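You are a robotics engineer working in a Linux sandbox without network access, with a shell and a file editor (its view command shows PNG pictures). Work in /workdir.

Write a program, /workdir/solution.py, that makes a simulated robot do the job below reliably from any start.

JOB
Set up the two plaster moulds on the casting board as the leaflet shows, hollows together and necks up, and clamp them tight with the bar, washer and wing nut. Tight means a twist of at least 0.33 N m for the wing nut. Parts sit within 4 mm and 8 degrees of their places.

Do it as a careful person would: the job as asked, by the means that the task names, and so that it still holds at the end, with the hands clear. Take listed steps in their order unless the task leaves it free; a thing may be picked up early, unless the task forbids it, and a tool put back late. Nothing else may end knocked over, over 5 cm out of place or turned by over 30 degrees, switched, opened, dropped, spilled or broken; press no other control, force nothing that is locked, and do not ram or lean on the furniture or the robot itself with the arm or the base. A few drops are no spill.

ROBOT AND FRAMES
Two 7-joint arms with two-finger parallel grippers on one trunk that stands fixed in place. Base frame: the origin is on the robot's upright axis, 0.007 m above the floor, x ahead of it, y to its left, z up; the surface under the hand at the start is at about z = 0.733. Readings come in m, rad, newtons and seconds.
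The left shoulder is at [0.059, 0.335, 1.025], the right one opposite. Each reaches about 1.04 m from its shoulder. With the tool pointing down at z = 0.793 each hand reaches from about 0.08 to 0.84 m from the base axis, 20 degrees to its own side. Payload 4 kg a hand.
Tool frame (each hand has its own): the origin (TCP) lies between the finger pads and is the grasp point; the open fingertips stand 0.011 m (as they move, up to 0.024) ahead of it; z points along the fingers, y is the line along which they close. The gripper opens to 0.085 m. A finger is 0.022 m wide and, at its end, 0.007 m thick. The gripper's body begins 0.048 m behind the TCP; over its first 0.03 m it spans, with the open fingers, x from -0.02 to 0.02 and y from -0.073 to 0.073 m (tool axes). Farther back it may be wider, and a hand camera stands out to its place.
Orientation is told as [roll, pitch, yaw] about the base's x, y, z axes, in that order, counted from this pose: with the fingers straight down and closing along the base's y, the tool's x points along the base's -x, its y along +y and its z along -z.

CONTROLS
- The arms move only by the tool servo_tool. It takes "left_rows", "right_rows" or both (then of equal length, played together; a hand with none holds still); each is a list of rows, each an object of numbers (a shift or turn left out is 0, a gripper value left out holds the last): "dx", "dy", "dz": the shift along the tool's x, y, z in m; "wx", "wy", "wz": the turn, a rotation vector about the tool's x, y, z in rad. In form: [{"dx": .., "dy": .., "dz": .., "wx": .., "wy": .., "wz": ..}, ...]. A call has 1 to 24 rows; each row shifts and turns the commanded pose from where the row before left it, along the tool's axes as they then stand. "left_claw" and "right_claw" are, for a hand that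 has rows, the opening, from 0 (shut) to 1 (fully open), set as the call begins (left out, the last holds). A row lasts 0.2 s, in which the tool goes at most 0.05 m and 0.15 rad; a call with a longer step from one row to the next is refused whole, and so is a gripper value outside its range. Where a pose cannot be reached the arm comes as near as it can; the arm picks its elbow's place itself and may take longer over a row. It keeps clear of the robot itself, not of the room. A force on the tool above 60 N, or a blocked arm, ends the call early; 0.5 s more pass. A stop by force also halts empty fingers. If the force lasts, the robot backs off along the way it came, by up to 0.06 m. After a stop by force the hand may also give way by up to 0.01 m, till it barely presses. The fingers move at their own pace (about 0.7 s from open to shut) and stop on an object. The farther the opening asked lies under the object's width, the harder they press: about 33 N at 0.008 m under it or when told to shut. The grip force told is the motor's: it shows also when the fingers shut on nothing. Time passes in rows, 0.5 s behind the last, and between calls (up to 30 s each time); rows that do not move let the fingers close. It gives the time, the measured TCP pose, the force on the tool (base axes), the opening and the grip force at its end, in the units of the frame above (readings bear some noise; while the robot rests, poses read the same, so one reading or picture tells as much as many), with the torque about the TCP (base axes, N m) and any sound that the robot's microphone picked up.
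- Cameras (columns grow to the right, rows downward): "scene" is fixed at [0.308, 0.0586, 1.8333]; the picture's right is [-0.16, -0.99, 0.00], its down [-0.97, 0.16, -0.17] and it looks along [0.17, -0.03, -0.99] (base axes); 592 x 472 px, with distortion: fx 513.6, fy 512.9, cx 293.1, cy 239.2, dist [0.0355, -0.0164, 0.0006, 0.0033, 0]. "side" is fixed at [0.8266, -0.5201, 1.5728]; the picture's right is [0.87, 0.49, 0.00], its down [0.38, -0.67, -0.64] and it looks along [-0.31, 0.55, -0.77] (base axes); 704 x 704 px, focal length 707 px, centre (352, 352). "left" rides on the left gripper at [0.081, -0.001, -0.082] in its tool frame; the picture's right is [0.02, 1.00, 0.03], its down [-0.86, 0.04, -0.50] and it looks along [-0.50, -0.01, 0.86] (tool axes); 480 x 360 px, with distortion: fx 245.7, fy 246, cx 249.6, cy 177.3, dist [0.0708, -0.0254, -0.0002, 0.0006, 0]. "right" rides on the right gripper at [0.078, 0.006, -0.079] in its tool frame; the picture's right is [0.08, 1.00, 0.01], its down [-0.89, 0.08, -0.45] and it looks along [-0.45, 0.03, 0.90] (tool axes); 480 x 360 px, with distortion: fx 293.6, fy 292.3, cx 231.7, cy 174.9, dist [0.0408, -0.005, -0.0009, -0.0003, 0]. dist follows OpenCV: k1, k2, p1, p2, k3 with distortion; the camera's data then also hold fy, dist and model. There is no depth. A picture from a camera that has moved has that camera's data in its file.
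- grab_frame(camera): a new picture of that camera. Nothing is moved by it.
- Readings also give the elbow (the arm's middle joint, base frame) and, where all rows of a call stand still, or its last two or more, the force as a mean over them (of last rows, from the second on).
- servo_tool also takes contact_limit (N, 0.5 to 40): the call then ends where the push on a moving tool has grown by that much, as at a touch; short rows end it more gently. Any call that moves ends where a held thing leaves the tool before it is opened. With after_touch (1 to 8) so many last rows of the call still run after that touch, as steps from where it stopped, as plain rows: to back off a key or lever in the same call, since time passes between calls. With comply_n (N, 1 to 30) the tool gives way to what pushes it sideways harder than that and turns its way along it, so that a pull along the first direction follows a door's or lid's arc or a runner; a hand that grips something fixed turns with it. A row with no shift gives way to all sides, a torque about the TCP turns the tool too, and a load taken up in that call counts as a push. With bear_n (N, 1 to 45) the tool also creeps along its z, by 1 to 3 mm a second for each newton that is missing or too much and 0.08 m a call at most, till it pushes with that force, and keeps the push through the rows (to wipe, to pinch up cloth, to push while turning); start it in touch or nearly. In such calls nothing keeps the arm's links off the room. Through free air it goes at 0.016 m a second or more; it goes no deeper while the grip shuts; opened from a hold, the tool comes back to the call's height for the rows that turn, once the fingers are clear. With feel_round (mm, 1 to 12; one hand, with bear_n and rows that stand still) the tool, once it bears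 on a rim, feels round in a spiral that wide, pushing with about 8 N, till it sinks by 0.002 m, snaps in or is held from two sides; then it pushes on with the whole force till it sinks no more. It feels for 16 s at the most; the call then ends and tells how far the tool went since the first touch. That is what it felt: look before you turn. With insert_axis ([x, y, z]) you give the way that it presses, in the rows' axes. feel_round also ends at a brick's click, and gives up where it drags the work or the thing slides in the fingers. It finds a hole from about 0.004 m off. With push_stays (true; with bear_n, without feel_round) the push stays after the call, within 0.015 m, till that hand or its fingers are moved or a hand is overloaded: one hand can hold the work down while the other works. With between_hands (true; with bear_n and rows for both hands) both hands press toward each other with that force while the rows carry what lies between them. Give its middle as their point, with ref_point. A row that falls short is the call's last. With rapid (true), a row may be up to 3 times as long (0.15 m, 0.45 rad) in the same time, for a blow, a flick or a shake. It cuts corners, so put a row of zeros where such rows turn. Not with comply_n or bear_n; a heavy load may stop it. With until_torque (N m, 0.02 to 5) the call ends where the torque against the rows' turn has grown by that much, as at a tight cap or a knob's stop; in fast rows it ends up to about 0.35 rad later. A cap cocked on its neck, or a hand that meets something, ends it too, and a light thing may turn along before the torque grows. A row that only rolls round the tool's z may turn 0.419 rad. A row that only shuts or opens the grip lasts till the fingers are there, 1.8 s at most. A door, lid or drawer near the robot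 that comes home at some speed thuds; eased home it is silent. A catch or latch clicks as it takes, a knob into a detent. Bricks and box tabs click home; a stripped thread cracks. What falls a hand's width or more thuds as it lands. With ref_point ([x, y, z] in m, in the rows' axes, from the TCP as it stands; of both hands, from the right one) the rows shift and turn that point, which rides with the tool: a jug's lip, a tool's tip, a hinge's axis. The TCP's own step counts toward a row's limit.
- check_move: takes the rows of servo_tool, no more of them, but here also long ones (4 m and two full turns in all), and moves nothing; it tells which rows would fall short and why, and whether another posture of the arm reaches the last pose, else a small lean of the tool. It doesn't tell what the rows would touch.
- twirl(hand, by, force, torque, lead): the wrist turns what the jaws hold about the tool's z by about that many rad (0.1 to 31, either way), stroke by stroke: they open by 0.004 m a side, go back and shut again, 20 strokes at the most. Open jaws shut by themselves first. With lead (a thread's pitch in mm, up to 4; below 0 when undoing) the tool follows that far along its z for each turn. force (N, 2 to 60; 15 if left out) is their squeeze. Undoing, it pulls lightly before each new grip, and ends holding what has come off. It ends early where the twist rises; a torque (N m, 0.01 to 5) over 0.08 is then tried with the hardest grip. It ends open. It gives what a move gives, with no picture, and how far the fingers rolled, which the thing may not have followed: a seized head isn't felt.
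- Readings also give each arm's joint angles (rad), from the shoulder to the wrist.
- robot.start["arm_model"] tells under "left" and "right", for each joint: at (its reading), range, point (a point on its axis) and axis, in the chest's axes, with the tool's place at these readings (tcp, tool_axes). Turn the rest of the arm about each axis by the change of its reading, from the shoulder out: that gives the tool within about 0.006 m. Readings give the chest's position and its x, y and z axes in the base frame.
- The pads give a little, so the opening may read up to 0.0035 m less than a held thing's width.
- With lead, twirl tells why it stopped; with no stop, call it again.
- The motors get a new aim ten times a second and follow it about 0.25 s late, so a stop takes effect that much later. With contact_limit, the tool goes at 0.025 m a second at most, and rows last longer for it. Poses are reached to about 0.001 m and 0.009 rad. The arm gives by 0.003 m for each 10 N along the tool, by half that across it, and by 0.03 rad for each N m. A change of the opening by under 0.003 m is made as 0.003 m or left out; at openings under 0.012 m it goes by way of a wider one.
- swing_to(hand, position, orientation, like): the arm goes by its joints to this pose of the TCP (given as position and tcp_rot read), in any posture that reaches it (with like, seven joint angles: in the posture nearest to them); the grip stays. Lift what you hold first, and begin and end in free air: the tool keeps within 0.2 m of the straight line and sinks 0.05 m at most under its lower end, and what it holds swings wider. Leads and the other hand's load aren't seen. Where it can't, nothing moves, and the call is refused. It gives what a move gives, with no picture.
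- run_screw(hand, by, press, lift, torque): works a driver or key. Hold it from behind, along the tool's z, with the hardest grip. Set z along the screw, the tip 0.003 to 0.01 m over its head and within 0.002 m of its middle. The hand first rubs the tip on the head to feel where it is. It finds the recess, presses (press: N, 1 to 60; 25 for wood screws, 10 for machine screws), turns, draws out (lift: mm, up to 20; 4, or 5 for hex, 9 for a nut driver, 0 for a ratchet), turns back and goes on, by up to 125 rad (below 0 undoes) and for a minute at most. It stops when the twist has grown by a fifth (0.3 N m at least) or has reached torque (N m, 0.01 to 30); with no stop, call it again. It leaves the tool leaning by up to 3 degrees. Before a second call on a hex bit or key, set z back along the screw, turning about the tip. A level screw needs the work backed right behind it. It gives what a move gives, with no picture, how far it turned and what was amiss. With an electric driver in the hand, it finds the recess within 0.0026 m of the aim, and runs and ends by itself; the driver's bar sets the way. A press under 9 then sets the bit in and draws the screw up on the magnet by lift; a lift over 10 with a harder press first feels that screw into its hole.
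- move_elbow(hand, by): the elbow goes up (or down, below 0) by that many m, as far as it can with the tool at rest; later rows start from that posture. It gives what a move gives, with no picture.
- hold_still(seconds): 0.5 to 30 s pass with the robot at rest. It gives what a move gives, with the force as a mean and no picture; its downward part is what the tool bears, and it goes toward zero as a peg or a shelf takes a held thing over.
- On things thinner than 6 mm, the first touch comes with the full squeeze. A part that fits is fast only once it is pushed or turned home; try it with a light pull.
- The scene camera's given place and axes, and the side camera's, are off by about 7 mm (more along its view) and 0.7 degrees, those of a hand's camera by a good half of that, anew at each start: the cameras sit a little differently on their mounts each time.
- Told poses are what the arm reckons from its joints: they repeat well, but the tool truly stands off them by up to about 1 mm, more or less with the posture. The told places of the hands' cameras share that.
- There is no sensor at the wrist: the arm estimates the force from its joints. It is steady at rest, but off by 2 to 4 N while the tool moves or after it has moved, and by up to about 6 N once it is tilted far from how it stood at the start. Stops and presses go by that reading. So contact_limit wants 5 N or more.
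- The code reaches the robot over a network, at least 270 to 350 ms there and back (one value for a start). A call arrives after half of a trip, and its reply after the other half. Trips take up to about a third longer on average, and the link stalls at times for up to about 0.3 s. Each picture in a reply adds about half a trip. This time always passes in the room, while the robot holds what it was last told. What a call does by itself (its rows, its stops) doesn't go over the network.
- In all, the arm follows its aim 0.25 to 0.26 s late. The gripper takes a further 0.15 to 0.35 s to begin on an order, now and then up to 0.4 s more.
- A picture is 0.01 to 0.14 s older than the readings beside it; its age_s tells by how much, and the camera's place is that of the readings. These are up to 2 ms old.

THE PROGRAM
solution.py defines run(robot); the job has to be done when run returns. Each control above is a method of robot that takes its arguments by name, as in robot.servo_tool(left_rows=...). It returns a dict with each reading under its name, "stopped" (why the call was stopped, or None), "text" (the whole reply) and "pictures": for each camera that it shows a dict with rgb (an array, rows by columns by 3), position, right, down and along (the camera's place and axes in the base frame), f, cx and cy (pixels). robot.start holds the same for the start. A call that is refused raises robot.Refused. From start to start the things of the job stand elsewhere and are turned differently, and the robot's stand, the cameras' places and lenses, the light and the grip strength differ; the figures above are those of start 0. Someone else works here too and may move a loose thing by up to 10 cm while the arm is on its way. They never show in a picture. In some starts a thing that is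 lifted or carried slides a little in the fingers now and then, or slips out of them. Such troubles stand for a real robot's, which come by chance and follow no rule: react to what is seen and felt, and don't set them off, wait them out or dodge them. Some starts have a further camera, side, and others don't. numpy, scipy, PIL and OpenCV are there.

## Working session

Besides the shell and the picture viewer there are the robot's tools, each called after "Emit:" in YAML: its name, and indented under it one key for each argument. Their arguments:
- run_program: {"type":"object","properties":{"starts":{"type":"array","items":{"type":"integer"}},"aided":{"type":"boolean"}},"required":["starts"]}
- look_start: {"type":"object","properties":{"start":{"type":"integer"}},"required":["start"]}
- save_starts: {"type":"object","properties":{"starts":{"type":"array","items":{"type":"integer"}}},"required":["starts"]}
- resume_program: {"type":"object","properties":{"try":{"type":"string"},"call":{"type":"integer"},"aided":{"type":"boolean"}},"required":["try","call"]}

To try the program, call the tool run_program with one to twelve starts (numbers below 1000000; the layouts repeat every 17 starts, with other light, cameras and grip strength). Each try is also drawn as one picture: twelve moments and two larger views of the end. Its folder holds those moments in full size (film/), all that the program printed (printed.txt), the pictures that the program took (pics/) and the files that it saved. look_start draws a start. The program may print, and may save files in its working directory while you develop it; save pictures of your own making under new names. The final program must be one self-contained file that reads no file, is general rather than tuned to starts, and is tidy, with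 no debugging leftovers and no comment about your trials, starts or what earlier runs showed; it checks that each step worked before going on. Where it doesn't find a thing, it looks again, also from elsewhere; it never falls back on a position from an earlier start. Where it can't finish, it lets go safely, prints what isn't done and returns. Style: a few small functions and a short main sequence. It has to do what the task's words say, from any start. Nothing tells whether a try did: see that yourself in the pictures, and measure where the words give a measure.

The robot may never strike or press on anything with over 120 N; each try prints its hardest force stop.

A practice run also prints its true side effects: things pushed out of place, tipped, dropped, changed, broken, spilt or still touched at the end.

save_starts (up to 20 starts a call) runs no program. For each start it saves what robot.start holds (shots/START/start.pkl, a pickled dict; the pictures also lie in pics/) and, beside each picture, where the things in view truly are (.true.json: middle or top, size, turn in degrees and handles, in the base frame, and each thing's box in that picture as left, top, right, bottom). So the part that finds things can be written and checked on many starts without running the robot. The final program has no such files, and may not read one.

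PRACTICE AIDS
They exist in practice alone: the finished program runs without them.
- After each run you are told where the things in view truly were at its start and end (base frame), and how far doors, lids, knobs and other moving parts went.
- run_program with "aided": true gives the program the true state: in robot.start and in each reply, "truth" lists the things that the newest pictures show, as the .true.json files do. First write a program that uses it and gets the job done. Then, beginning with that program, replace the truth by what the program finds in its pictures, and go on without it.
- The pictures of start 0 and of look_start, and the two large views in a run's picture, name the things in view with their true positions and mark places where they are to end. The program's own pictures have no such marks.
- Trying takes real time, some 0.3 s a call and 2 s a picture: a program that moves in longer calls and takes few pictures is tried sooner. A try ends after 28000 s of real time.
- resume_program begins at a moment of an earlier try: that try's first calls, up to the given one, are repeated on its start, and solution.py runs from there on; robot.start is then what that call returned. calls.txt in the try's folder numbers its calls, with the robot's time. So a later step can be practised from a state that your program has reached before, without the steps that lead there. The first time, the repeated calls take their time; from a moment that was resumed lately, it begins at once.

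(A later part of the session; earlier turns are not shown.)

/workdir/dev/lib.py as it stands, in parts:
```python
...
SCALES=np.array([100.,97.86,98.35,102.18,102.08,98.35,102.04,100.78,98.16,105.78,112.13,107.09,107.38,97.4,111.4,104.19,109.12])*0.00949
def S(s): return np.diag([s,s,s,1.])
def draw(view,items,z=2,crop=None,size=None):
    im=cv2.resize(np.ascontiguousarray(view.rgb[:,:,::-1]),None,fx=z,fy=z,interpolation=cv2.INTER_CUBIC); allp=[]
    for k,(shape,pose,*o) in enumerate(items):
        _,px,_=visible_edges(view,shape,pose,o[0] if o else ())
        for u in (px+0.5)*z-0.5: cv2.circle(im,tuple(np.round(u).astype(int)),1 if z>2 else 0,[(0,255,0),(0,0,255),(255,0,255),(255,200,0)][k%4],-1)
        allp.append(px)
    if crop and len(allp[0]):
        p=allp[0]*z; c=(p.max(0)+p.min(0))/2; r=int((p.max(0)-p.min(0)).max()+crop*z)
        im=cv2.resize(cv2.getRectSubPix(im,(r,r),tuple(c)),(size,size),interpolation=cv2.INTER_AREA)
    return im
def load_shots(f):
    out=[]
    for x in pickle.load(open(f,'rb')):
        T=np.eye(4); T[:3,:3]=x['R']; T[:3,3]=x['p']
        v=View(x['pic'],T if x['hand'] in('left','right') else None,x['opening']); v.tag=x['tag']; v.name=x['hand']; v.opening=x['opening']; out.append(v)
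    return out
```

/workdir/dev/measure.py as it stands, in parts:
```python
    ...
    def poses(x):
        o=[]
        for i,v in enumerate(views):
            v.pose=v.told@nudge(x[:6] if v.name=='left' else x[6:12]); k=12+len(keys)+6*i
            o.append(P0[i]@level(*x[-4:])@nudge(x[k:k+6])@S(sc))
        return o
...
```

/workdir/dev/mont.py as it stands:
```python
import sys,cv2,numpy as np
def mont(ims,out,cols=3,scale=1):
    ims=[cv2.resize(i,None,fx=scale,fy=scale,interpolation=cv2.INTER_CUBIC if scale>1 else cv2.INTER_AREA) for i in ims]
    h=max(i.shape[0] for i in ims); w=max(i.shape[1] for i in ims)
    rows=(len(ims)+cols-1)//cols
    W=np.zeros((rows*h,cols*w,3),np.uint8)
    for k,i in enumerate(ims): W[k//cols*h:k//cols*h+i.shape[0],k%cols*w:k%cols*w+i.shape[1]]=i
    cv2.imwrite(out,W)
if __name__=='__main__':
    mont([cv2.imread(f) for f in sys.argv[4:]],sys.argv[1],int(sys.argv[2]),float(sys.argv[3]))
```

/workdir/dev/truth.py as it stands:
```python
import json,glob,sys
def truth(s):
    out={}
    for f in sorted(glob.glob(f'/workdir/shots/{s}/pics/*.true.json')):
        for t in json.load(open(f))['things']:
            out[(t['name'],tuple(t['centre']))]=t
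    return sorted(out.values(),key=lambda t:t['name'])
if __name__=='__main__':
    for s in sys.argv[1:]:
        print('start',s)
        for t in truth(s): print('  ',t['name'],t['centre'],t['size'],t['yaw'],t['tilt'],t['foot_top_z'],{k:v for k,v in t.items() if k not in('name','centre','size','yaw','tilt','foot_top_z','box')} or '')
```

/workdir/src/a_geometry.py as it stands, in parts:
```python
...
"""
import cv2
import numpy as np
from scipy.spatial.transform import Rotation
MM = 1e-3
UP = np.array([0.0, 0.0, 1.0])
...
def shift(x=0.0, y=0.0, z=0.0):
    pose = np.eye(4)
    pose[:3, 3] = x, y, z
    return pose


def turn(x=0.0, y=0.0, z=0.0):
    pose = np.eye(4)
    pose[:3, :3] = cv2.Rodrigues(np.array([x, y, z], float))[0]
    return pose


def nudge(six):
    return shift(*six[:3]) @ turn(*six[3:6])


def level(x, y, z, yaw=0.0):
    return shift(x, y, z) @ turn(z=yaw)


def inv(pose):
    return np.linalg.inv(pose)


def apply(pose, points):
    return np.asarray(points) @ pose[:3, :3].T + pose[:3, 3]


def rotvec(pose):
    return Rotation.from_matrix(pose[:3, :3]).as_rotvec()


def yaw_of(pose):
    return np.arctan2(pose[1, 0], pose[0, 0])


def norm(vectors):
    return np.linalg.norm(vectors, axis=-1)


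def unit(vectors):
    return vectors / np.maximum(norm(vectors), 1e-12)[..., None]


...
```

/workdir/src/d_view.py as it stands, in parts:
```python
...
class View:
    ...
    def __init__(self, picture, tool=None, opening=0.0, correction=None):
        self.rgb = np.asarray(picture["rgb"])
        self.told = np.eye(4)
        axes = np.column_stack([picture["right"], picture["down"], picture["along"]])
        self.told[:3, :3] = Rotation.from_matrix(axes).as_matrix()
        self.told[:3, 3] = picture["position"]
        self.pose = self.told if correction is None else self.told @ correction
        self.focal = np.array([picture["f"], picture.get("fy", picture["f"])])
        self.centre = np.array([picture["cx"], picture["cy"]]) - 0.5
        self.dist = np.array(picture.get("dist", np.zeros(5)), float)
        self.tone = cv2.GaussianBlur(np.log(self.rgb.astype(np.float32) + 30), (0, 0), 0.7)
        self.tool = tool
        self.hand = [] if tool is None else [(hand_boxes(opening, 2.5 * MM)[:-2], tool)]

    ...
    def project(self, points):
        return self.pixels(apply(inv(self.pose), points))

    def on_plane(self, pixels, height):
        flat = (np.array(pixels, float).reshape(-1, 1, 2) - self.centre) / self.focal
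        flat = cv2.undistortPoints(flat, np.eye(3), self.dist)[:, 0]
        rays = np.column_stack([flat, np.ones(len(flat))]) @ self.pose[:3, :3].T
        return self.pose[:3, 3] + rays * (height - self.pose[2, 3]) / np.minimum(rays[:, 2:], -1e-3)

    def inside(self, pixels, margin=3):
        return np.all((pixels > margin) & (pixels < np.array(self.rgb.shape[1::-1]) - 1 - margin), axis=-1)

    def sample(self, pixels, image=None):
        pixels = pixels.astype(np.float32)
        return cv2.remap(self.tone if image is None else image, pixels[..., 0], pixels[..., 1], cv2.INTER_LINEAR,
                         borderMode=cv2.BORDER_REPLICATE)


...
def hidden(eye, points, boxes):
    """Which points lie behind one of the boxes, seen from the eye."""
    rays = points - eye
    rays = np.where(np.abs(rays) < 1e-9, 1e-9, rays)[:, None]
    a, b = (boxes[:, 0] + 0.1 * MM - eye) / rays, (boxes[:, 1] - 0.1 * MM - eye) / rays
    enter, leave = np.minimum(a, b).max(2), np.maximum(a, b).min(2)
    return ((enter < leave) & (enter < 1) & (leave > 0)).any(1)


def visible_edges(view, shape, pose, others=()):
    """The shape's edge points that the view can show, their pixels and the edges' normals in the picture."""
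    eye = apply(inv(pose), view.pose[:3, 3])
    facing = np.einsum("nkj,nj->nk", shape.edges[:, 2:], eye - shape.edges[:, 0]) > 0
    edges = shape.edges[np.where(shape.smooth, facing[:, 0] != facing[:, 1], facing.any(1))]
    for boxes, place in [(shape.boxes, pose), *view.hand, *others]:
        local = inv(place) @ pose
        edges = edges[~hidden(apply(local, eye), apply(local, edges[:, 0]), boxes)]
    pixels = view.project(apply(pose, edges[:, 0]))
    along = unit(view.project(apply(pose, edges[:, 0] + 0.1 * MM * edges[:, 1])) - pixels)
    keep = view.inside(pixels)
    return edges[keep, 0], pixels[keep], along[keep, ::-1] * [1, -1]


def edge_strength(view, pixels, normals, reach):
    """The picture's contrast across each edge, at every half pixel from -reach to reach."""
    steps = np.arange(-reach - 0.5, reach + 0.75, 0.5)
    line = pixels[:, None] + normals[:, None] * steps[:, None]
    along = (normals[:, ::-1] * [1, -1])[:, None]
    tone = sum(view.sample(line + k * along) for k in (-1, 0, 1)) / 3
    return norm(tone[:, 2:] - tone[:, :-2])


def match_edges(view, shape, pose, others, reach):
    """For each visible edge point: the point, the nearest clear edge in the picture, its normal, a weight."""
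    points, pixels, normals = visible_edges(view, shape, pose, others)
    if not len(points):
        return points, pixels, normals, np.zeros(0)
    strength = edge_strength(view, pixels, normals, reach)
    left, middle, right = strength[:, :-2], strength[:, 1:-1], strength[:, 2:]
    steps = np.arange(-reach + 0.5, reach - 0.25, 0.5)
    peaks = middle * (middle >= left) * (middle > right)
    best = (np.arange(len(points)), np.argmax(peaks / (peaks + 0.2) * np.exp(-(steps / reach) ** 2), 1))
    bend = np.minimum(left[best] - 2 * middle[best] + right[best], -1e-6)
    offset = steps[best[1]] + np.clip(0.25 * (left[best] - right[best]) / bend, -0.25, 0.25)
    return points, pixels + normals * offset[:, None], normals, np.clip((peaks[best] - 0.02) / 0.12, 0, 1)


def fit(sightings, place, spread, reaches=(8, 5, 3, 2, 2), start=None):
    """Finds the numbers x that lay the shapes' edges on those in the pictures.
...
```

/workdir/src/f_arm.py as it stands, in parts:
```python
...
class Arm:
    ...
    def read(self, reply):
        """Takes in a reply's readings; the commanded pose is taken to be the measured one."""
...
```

```bash
cd /workdir; cat > src/b_shape.py <<'E'
# ---------------------------------------------------------------- shapes

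class Shape:
    """Points on a thing's edges, with the faces that meet there, and boxes that fill it. Drawn in mm."""

    def __init__(self, name, size, stuff, period):
        self.name, self.stuff = name, stuff
        self.size = np.array(size) * MM
        self.period = period                # the smallest turn about z that leaves it looking the same
        self.edges = np.zeros((0, 4, 3))    # point, direction, two face normals
        self.smooth = np.zeros(0, bool)     # edges that show in outline only
        self.boxes = np.zeros((0, 2, 3))

    def edge(self, a, b, face1, face2, smooth=False):
        count = int(np.ceil(norm(b - a) / max(1.5, self.size.max() / MM / 45)))
        rows = [[(a + (b - a) * (i + 0.5) / count) * MM, unit(b - a), face1, face2] for i in range(count)]
        self.edges = np.concatenate([self.edges, rows])
        self.smooth = np.append(self.smooth, [smooth] * count)

    def wall(self, feet, heads, rounded=False):
        """A wall between two outlines, with the material on their left."""
        faces = unit(np.cross(feet[1:] - feet[:-1], heads[:-1] - feet[:-1]))
        lid = np.round(unit(heads.mean(0) - feet.mean(0)))
        for i, face in enumerate(faces):
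            self.edge(heads[i], heads[i + 1], face, lid)
            self.edge(feet[i], feet[i + 1], face, -lid)
            if i or np.allclose(feet[0], feet[-1]):
                self.edge(feet[i], heads[i], face, faces[i - 1], rounded)
        return self

    def line(self, outline, face=UP):
        for a, b in zip(outline, outline[1:]):
            self.edge(a, b, face, face)
        return self

    def fill(self, length, width, low, high, x=0.0, y=0.0):
        box = [[x - length / 2, y - width / 2, low], [x + length / 2, y + width / 2, high]]
        self.boxes = np.concatenate([self.boxes, np.array([box]) * MM])
        return self

    def block(self, length, width, low, high, x=0.0, y=0.0):
        self.wall(rectangle(length, width, low, x, y), rectangle(length, width, high, x, y))
        return self.fill(length, width, low, high, x, y)

    def cone(self, radius, low, top_radius, high):
        for a, b in ((1.84, 0.76), (1.4, 1.4), (0.76, 1.84)):
            self.fill(a * top_radius, b * top_radius, low, high)
        return self.wall(circle(radius, low), circle(top_radius, high), rounded=True)

    def without(self, where):
        keep = ~where(*(self.edges[:, 0].T / MM))
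        self.edges, self.smooth = self.edges[keep], self.smooth[keep]
        return self

    def rescale(self, factor):
        self.size, self.boxes = self.size * factor, self.boxes * factor
        self.edges[:, 0] *= factor


def rectangle(length, width, z, x=0.0, y=0.0):
    corners = np.array([[-1, -1, 0], [1, -1, 0], [1, 1, 0], [-1, 1, 0], [-1, -1, 0]])
    return corners * [length / 2, width / 2, 0] + [x, y, z]


def circle(radius, z, x=0.0, share=1.0):
    angles = np.linspace(-np.pi, np.pi, int(24 * share) + 1) * share
    return np.column_stack([x + radius * np.cos(angles), radius * np.sin(angles), z + 0 * angles])


def board_shape():
    board = Shape("board", (256, 120, 175.6), "wood", np.pi).block(254.5, 118.8, 0, 19.4)
    for x in (-66, 66):
        for side in (-1, 1):
            board.block(56.1, 6.2, 19.4, 26.6, x, 32.7 * side).block(6.2, 40.2, 19.4, 26.6, x + 43.7 * side)
    return board.cone(3.4, 22, 3.4, 130).cone(4.1, 130, 4.1, 173).line(circle(11.2, 22)).line(circle(3, 175.5))


def foot_shape():
    foot = Shape("foot", (76, 54, 25), "plaster", np.pi).wall(rectangle(76, 54, 0), rectangle(76, 54, 25))
    foot.fill(76, 54, 0, 15).line(rectangle(64.2, 42.3, 25)).line(circle(11, 15.6))
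    for side in (-1, 1):
        foot.fill(76, 5.8, 15, 25, y=24.1 * side).fill(5.8, 54, 15, 25, x=35.1 * side)
    return foot


def half_shape():
    """The hollow faces -x."""
    half = Shape("half", (38, 54, 85.3), "plaster", 2 * np.pi).block(38.1, 54.2, 9.4, 75.7)
    half.wall(rectangle(29.3, 36.6, 0, -4.4), rectangle(31.8, 41.5, 9.4, -3.15))
    half.wall(rectangle(31.8, 41.5, 75.7, -3.15), rectangle(29.3, 36.6, 85.3, -4.4)).fill(29.3, 36.6, 0, 85.3, -4.4)
    half.without(lambda x, y, z: (x < -19) & (np.abs(y) < np.where(z > 85, 8, np.where(z < 0.1, 12, 20.5))))
    return half.line(circle(7.9, 85.3, -19, 0.5)).line(circle(12, 0, -19, 0.5), -UP)


def collar_shape():
    collar = Shape("collar", (76, 54, 34.8), "plaster", np.pi).block(76, 54, 0, 25).cone(12.5, 25, 11.1, 34.8)
    return collar.line(circle(7.7, 34.8)).line(rectangle(64.2, 42.3, 0), -UP)


def bar_shape():
    bar = Shape("bar", (196, 42, 14), "wood", np.pi).block(196.1, 42.2, 0, 13.8)
    for z, face in ((13.8, UP), (0, -UP)):
        bar.line(circle(4.55, z), face).line(circle(13.5, z, -66), face).line(circle(13.5, z, 66), face)
    return bar


def washer_shape():
    return Shape("washer", (28, 28, 9), "black", 0.0).cone(14, 0, 14, 8.8).line(circle(4.5, 8.2))


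def nut_shape():
    """The wings spread along y."""
    nut = Shape("nut", (19, 45.4, 23.7), "steel", np.pi).cone(9.5, 0, 7.7, 12)
    nut.line(circle(4.2, 0), -UP).line(circle(4.2, 12))
    wing = np.array([[0, 8.8, 2.5], [0, 11.3, 2.5], [0, 22.7, 13], [0, 22, 21], [0, 20.5, 23], [0, 18, 23.7],
                     [0, 12.5, 21.8], [0, 7.3, 12]])
    for outline, y in ((wing, 1), (wing[::-1] * [1, -1, 1], -1)):
        nut.wall(outline - [2, 0, 0], outline + [2, 0, 0], rounded=True)
        nut.fill(4, 9, 13, 21.5, y=17.2 * y).fill(4, 8.5, 8.5, 15, y=13.3 * y).fill(4, 6, 4, 12, y=9.8 * y)
    return nut


def leaflet_shape():
    """Its origin is the middle of its front edge, from which it leans back along +x."""
    leaflet = Shape("leaflet", (193, 420, 120), "paper", 2 * np.pi)
    for k in range(1, 27):
        leaflet.fill(193 - 5.1 * k, 419, 10 * k - 10, 10 * k, x=96.5 + 2.55 * k)
    return leaflet.line(np.array([[61, 210, 121.0], [0, 210, 1], [0, -210, 1], [61, -210, 121]]))


E
cat > src/e_search.py <<'E'
# ---------------------------------------------------------------- searching pictures

def stuff_map(view, stuff):
    """How much each pixel looks like that material, from 0 to 1, judged against the dark table."""
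    if stuff not in view.maps:
        rgb = cv2.GaussianBlur(view.rgb.astype(np.float32) + 4, (0, 0), 1.0)
        bright = rgb.mean(2) / np.percentile(rgb[:len(rgb) // 2].mean(2), 25)
        wood = np.clip((rgb[..., 0] / rgb[..., 2] - 1.25) / 0.25, 0, 1)
        pale = np.clip((rgb.min(2) / rgb.max(2) - 0.55) / 0.15, 0, 1)
        light = np.clip((bright - 1.25) / 0.35, 0, 1) * pale
        view.maps = {"wood": wood * np.clip((bright - 1) / 0.2, 0, 1), "plaster": light, "paper": light,
                     "steel": pale * np.clip((bright - 0.5) / 0.5, 0, 1), "black": np.clip((1.6 - bright) / 0.4, 0, 1)}
    return view.maps[stuff].astype(np.float32)


def line_response(across, along, noise):
    """How clearly there is an edge, from the squared contrasts across and along it."""
    return np.maximum(across - 2 * along, 0) / (across + along + noise ** 2)


def direction_maps(tone, noise):
    """How clearly an edge lies near each cell, for eight directions of its normal."""
    du, dv = (cv2.Sobel(tone, cv2.CV_32F, *order, scale=1 / 8) for order in ((1, 0), (0, 1)))
    squares = [np.sum((du * np.cos(a) + dv * np.sin(a)) ** 2, 2) for a in np.arange(8) * np.pi / 8]
    maps = [line_response(squares[k], squares[k - 4], noise).astype(np.float32) for k in range(8)]
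    return np.array([0.5 * (m + cv2.dilate(m, np.ones((3, 3)))) for m in maps])


def tile_scores(view, shape, poses, centre, cell, cells, others):
    """How well each pose fits the view when shifted by up to so many cells; None where the view can't tell."""
    middle = view.project(centre[None])
    if not view.inside(middle)[0] or view.covered(centre[None], others)[0]:
        return None
    half = cells + int(0.75 * norm(shape.size) / cell)
    fine = int(np.clip(np.ceil(cell * view.focal[0] / norm(centre - view.pose[:3, 3])), 1, 4))
    ticks = ((np.arange((2 * half + 1) * fine) + 0.5) / fine - half - 0.5) * cell
    pixels = view.project(centre + np.stack([*np.meshgrid(ticks, ticks), np.zeros((len(ticks),) * 2)], -1))
    tone, stuff = (cv2.resize(view.sample(pixels, image), (2 * half + 1,) * 2, interpolation=cv2.INTER_AREA)
                   for image in (view.tone, stuff_map(view, shape.stuff)))
    core = slice(half - cells, half + cells + 1)
    stuff = np.clip(cv2.GaussianBlur(stuff, (0, 0), shape.size[:2].min() / 4 / cell)[core, core] / 0.6, 0, 1)
    scores = np.zeros((len(poses), *stuff.shape))
    if stuff.max() < 0.7:
        return scores
    windows = np.lib.stride_tricks.sliding_window_view(direction_maps(tone, 0.025), stuff.shape, axis=(1, 2))
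    for score, pose in zip(scores, poses):
        _, pixels, normals, count = visible_edges(view, shape, pose, others, every=len(shape.edges) // 220 + 1)
        if len(pixels) > 0.3 * count:
            ground = view.on_plane([pixels, pixels + normals[:, ::-1] * [0.1, -0.1]], centre[2]).reshape(2, -1, 3)
            du, dv = (ground[1] - ground[0]).T[:2]
            u, v = np.clip(np.round((ground[0] - centre) / cell).astype(int) + half - cells, 0, 2 * (half - cells)).T[:2]
            direction = np.round(np.arctan2(du, -dv) / np.pi * 8).astype(int) % 8
            score += windows[direction, v, u].sum(0) / max(len(pixels), 0.6 * count)
    return scores * stuff


def search(views, shape, rest, area, others=(), most=3):
    """The likeliest poses of a shape that rests so, turned any way, within the area (x0, y0, x1, y1)."""
    cell = max(shape.size.max() / 40, 1.2 * MM)
    middle = apply(rest, [0, 0, shape.size[2] / 2])
    height = np.ptp(apply(rest, shape.edges[:, 0])[:, 2]) if shape.name != "board" else 0.03
    cells = int(np.clip((min(view.pose[2, 3] for view in views) - middle[2]) / height * 2.5, 5, 30))
    period = shape.period if rest[2, 2] > 0.99 else 2 * np.pi
    turned = [turn(z=yaw) @ shift(*-middle) @ rest for yaw in np.arange(0, period or 0.1, np.pi / 20)]
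    width = (2 * cells + 1) * cell
    xs, ys = ((a + b) / 2 + width * (np.arange(n) - (n - 1) / 2)
              for a, b in zip(area[:2], area[2:]) for n in [int(np.ceil((b - a) / width))])
    peaks = []
    for centre in (np.array([x, y, middle[2]]) for x in xs for y in ys):
        seen = (tile_scores(view, shape, [shift(*centre) @ pose for pose in turned], centre, cell, cells, others)
                for view in sorted(views, key=lambda view: view.offside(centre)))
        seen = list(itertools.islice((scores for scores in seen if scores is not None), 2))
        scores = np.mean(seen, 0) if seen else np.zeros((1, 1, 1))
        best = scores.max(0)
        for v, u in np.argwhere((best > 0.25) & (best == cv2.dilate(best, np.ones((9, 9))))):
            by_yaw = scores[:, max(v - 2, 0):v + 3, max(u - 2, 0):u + 3].max((1, 2))
            tops = (by_yaw >= np.maximum(np.roll(by_yaw, 1), np.roll(by_yaw, -1))) & (by_yaw > 0.85 * best[v, u])
            spot = shift(*centre) @ shift((u - cells) * cell, (v - cells) * cell)
            peaks += [(by_yaw[k], spot @ turned[k]) for k in np.flatnonzero(tops)]
    found = []
    for _, pose in sorted(peaks, key=lambda peak: -peak[0]):
        if len(found) < most and all(apart(shape, pose, other) > 5 * cell for other in found):
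            found.append(pose)
    return found


def apart(shape, pose, other):
    """About how far the points of a shape move between two poses."""
    change = inv(pose) @ other
    spin = yaw_of(change)
    spin = np.round(spin / shape.period) * shape.period if shape.period else spin
    middle = [0, 0, shape.size[2] / 2]
    return norm(apply(change, middle) - middle) + norm(rotvec(change @ turn(z=-spin))) * shape.size[:2].max() / 2


def likeness(views, shape, pose, others=()):
    """From 0 to 1, how well the views bear out that the shape lies there; None where they don't show the place."""
    total = weight = 0.0
    for view in views:
        _, pixels, normals, count = visible_edges(view, shape, pose, others)
        if len(pixels) > 0.3 * count:
            across, along = (edge_strength(view, pixels, way, 0.5).max(1) ** 2
                             for way in (normals, normals[:, ::-1] * [1, -1]))
            inner = (pixels + pixels.mean(0)) / 2
            stuff = min(view.sample(inner[None], stuff_map(view, shape.stuff)).mean() / 0.6, 1)
            share = (len(pixels) / count) ** 2
            total += share * stuff * line_response(across, along, 0.025).mean()
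            weight += share
    return total / max(weight, 0.4) if weight else None


def settle(views, shape, pose, others=(), rise=0.5 * MM, reaches=(5, 3, 2, 2)):
    """Refines a pose on the table."""
    def place(x):
        return [shift(*(pose[:3, 3] + x[:3])) @ turn(z=x[3]) @ shift(*-pose[:3, 3]) @ pose] * len(views)

    spread = [0.01, 0.01, rise, 0.2 if shape.period else 1e-4]
    return place(fit([(view, shape, others) for view in views], place, spread, reaches)[0])[0]


E
python3 - <<'E'
s=open('src/a_geometry.py').read().replace("import cv2\n","import itertools\n\nimport cv2\n"); open('src/a_geometry.py','w').write(s)
s=open('src/d_view.py').read()
s=s.replace("        self.tool = tool\n","        self.tool, self.maps = tool, {}\n")
s=s.replace("    def sample(","""    def offside(self, point):
        \"\"\"How far a point shows from the picture's clearest part, above the fingers.\"\"\"
        return norm(self.project(point) / self.rgb.shape[1::-1] - [0.5, 0.3])

    def covered(self, points, others=()):
        eye = self.pose[:3, 3]
        return np.any([hidden(apply(inv(pose), eye), apply(inv(pose), points), boxes)
                       for boxes, pose in [*self.hand, *others]], 0)

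    def sample(""")
a=s.index("def visible_edges"); b=s.index("def edge_strength")
s=s[:a]+'''def visible_edges(view, shape, pose, others=(), every=1):
    """The edge points that the view shows, their pixels and normals, and how many a free view would show."""
    eye = apply(inv(pose), view.pose[:3, 3])
    edges, smooth = shape.edges[::every], shape.smooth[::every]
    facing = np.einsum("nkj,nj->nk", edges[:, 2:], eye - edges[:, 0]) > 0
    edges = edges[np.where(smooth, facing[:, 0] != facing[:, 1], facing.any(1))]
    edges = edges[~hidden(eye, edges[:, 0], shape.boxes)]
    points = apply(pose, [edges[:, 0], edges[:, 0] + 0.1 * MM * edges[:, 1]])
    pixels, ahead = view.project(points)
    keep = view.inside(pixels) & ~view.covered(points[0], others)
    return edges[keep, 0], pixels[keep], unit(ahead - pixels)[keep, ::-1] * [1, -1], len(edges)


'''+s[b:]
s=s.replace("points, pixels, normals = visible_edges(","points, pixels, normals, _ = visible_edges(")
s=s.replace("""    rays = points - eye
    rays = np.where(np.abs(rays) < 1e-9, 1e-9, rays)[:, None]
    a, b = (boxes[:, 0] + 0.1 * MM - eye) / rays, (boxes[:, 1] - 0.1 * MM - eye) / rays
    enter, leave = np.minimum(a, b).max(2), np.maximum(a, b).min(2)
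    return ((enter < leave) & (enter < 1) & (leave > 0)).any(1)
""","""    rays = (points - eye + 1e-12).T[:, None]
    a, b = (boxes[:, 0] + 0.1 * MM - eye).T[..., None] / rays, (boxes[:, 1] - 0.1 * MM - eye).T[..., None] / rays
    near, far = np.minimum(a, b), np.maximum(a, b)
    enter, leave = np.maximum(np.maximum(near[0], near[1]), near[2]), np.minimum(np.minimum(far[0], far[1]), far[2])
    return ((enter < leave) & (enter < 1) & (leave > 0)).any(0)
""")
open('src/d_view.py','w').write(s)
s=open('dev/lib.py').read().replace("_,px,_=vis","_,px,_,_=vis"); open('dev/lib.py','w').write(s)
E
cat > dev/t_board.py <<'E'
from lib import *
import os
def calibrate(views,board,pose):
    n=len(views)
    def place(x):
        for i,v in enumerate(views): v.pose=shift(*x[17+3*i:20+3*i])@v.told@nudge(x[5:11] if v.name=='left' else x[11:17])
        return [pose@level(*x[:4])@S(1+x[4])]*n
    x,q=fit([(v,board,()) for v in views],place,[.01,.01,.015,.1,.07]+([.003]*3+[.006]*3)*2+[.00015]*3*n,(14,10,8,6,4,3,2,2))
    place(x); return x,pose@level(*x[:4]),q
for f in sorted(glob.glob('/workdir/runs/00[67]*/shots.pkl')):
    s=int(f.split('start')[1].split('/')[0]); V=load_shots(f); T=truth(s%17); t0=time.time()
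    SV=[v for v in V if v.tag=='survey']; board=board_shape(); leaf=leaflet_shape()
    c=search(SV,board,shift(z=.74),(.2,-.45,.8,.45),most=3)
    c=[settle(SV,board,p,rise=.02,reaches=(8,6,4,3)) for p in c]; L=[likeness(SV,board,p) or 0 for p in c]; P=c[np.argmax(L)]; t1=time.time()
    views=[v for v in V if v.tag=='calib']+[v for v in SV if v.offside(P[:3,3])<0.45]
    x,P,q=calibrate(views,board,P); t2=time.time()
    tb=[t for t in T if t['name']=='casting board'][0]
    print(s,np.array(L),'err',(P[:3,3]-[*tb['centre'][:2],tb['foot_top_z'][0]])*1000,'yaw %.1f'%((np.degrees(yaw_of(P))-tb['yaw']+90)%180-90),'scale err %.2f%%'%((1+x[4]-SCALES[s%17])*100),'q %.2f %.2f'%(min(q),np.mean(q)),len(q))
    c=search(SV,leaf,shift(z=P[2,3]),(.5,-.4,1.,.4),most=4); c=[settle(SV,leaf,p,reaches=(10,8,5,3)) for p in c]; L=[likeness(SV,leaf,p) or 0 for p in c]; LP=c[np.argmax(L)]
    tl=[t for x_ in pickle.load(open(f,'rb')) for t in x_['truth'] if t['name']=='leaflet']
    print('    leaf',np.array(L),(apply(LP,[.0965,0,0])[:2]-tl[0]['centre'][:2])*1000 if tl else LP[:2,3],'%.1f %.1f %.1f'%(t1-t0,t2-t1,time.time()-t2))
    pickle.dump((x,P,LP),open(f'cal_{s}.pkl','wb'))
E
cd dev; python3 t_board.py
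```

```text
1 [0.39 0.19 0.18] err [ 8.98 -8.18 -2.89] yaw 3.6 scale err 7.41% q 0.16 0.21 9
    leaf [0.49 0.57 0.49 0.  ] [ -21.32 -438.13] 0.8 0.5 0.8
15 [0.48 0.25 0.13] err [ 0.17 -0.04 -1.66] yaw -0.5 scale err 0.45% q 0.70 0.74 8
    leaf [0.65 0.36 0.62 0.07] [-43.58  48.02] 0.8 0.5 0.8
18 [0.17 0.28 0.28] err [ 18.99 -17.4  -16.79] yaw -2.0 scale err 9.11% q 0.07 0.16 10
    leaf [0.29 0.41 0.   0.28] [  -7.67 -439.57] 0.8 0.7 0.7
27 [0.26 0.16 0.24] err [-10.99  -6.96   4.8 ] yaw 7.1 scale err -6.07% q 0.13 0.19 10
    leaf [0.54 0.24 0.01 0.91] [-0.7  -2.09] 0.7 0.6 0.9
3 [0.22 0.2  0.1 ] err [-30.48  15.31   7.61] yaw 0.7 scale err 0.51% q 0.11 0.15 10
    leaf [0.69 0.17 0.42 0.47] [-47.61  20.98] 0.8 0.7 0.9
5 [0.27 0.25 0.23] err [11.77  6.36  7.1 ] yaw 4.0 scale err 6.76% q 0.12 0.21 10
    leaf [0.3  0.35 0.36 0.  ] [129.65  71.27] 0.8 0.6 1.5
11 [0.25 0.14 0.13] err [-26.38   2.15  -4.68] yaw 0.1 scale err -0.69% q 0.12 0.17 9
    leaf [0.61 0.38 0.09 0.12] [-37.7  -14.41] 0.7 0.5 0.9
16 [0.21 0.14 0.17] err [-50.8  -24.69  23.42] yaw 4.1 scale err -5.80% q 0.07 0.11 9
    leaf [0.   0.37 0.   0.  ] [139.77 -42.06] 0.7 0.6 0.9
23 [0.28 0.19 0.13] err [13.18  6.72 -4.85] yaw -9.3 scale err 5.05% q 0.16 0.19 9
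    leaf [0.5  0.47 0.4  0.01] [-9.37 -0.33] 1.0 0.6 0.8
31 [0.48 0.22 0.12] err [-0.24  0.43  1.43] yaw -0.1 scale err -0.34% q 0.67 0.74 8
    leaf [0.17 0.29 0.5  0.46] [-89.58 -94.15] 0.7 0.4 0.8
8 [0.16 0.25 0.14] err [ 25.5  -12.37 -26.51] yaw -1.3 scale err 10.81% q 0.12 0.17 10
    leaf [0.09 0.21 0.   0.  ] [ 83.47 318.14] 0.7 0.6 0.8
9 [0.28 0.23 0.21] err [-30.81  -1.49   1.99] yaw -0.1 scale err 2.16% q 0.10 0.15 9
    leaf [0.   0.81 0.06 0.06] [-43.37 -12.82] 0.7 0.5 0.9
```

```bash
cd /workdir && ls -la . src dev runs && wc -l src/*.py && nproc && free -g
```

```text
.:
total 56
drwxr-xr-x  8 agent agent  4096 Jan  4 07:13 .
drwxr-xr-x 22 root  root   4096 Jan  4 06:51 ..
drwxr-xr-x  2 agent agent  4096 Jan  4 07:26 dev
drwxr-xr-x  2 agent agent  4096 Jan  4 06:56 pics
drwxr-xr-x 17 agent agent  4096 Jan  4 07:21 runs
drwxr-xr-x 39 agent agent  4096 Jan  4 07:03 shots
-rw-r--r--  1 agent agent 18182 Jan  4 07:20 solution.py
drwxr-xr-x  2 agent agent  4096 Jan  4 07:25 src
drwxr-xr-x  3 agent agent  4096 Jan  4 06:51 start0

dev:
total 96
drwxr-xr-x 2 agent agent 4096 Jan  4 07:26 .
drwxr-xr-x 8 agent agent 4096 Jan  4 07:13 ..
-rw-r--r-- 1 agent agent 2609 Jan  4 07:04 base.py
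-rw-r--r-- 1 agent agent  293 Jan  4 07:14 cal4.pkl
-rw-r--r-- 1 agent agent  825 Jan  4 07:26 cal_1.pkl
-rw-r--r-- 1 agent agent  825 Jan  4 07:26 cal_11.pkl
-rw-r--r-- 1 agent agent  801 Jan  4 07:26 cal_15.pkl
-rw-r--r-- 1 agent agent  825 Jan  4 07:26 cal_16.pkl
-rw-r--r-- 1 agent agent  849 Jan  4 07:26 cal_18.pkl
-rw-r--r-- 1 agent agent  825 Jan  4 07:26 cal_23.pkl
-rw-r--r-- 1 agent agent  849 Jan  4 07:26 cal_27.pkl
-rw-r--r-- 1 agent agent  849 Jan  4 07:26 cal_3.pkl
-rw-r--r-- 1 agent agent  801 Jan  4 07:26 cal_31.pkl
-rw-r--r-- 1 agent agent  849 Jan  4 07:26 cal_5.pkl
-rw-r--r-- 1 agent agent  849 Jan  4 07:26 cal_8.pkl
-rw-r--r-- 1 agent agent  825 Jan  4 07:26 cal_9.pkl
-rw-r--r-- 1 agent agent  358 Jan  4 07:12 cam.py
-rw-r--r-- 1 agent agent 2524 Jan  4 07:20 collect.py
-rw-r--r-- 1 agent agent 1391 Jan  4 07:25 lib.py
-rw-r--r-- 1 agent agent 5162 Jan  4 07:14 measure.py
-rw-r--r-- 1 agent agent  565 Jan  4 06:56 mont.py
-rw-r--r-- 1 agent agent 1773 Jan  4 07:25 t_board.py
-rw-r--r-- 1 agent agent  554 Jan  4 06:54 truth.py

runs:
total 68
drwxr-xr-x 17 agent agent 4096 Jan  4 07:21 .
drwxr-xr-x  8 agent agent 4096 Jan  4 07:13 ..
drwxr-xr-x  4 agent agent 4096 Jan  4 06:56 002_start0
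drwxr-xr-x  4 agent agent 4096 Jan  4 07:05 004_start4
drwxr-xr-x  4 agent agent 4096 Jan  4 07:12 005_start4
drwxr-xr-x  4 agent agent 4096 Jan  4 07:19 006_start1
drwxr-xr-x  4 agent agent 4096 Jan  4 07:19 006_start15
drwxr-xr-x  4 agent agent 4096 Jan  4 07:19 006_start18
drwxr-xr-x  4 agent agent 4096 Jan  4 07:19 006_start27
drwxr-xr-x  4 agent agent 4096 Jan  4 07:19 006_start3
drwxr-xr-x  4 agent agent 4096 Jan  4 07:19 006_start5
drwxr-xr-x  4 agent agent 4096 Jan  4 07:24 007_start11
drwxr-xr-x  4 agent agent 4096 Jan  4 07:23 007_start16
drwxr-xr-x  4 agent agent 4096 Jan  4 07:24 007_start23
drwxr-xr-x  4 agent agent 4096 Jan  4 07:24 007_start31
drwxr-xr-x  4 agent agent 4096 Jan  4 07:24 007_start8
drwxr-xr-x  4 agent agent 4096 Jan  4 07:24 007_start9

src:
total 40
drwxr-xr-x 2 agent agent 4096 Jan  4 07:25 .
drwxr-xr-x 8 agent agent 4096 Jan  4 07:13 ..
-rw-r--r-- 1 agent agent 1365 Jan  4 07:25 a_geometry.py
-rw-r--r-- 1 agent agent 5996 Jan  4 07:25 b_shape.py
-rw-r--r-- 1 agent agent 7970 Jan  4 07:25 d_view.py
-rw-r--r-- 1 agent agent 7066 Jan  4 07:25 e_search.py
-rw-r--r-- 1 agent agent 4033 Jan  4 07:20 f_arm.py
   65 src/a_geometry.py
  130 src/b_shape.py
  148 src/d_view.py
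  120 src/e_search.py
   80 src/f_arm.py
  543 total
2
               total        used        free      shared  buff/cache   available
Mem:               3           0           3           0           0           3
Swap:              0           0           0
```

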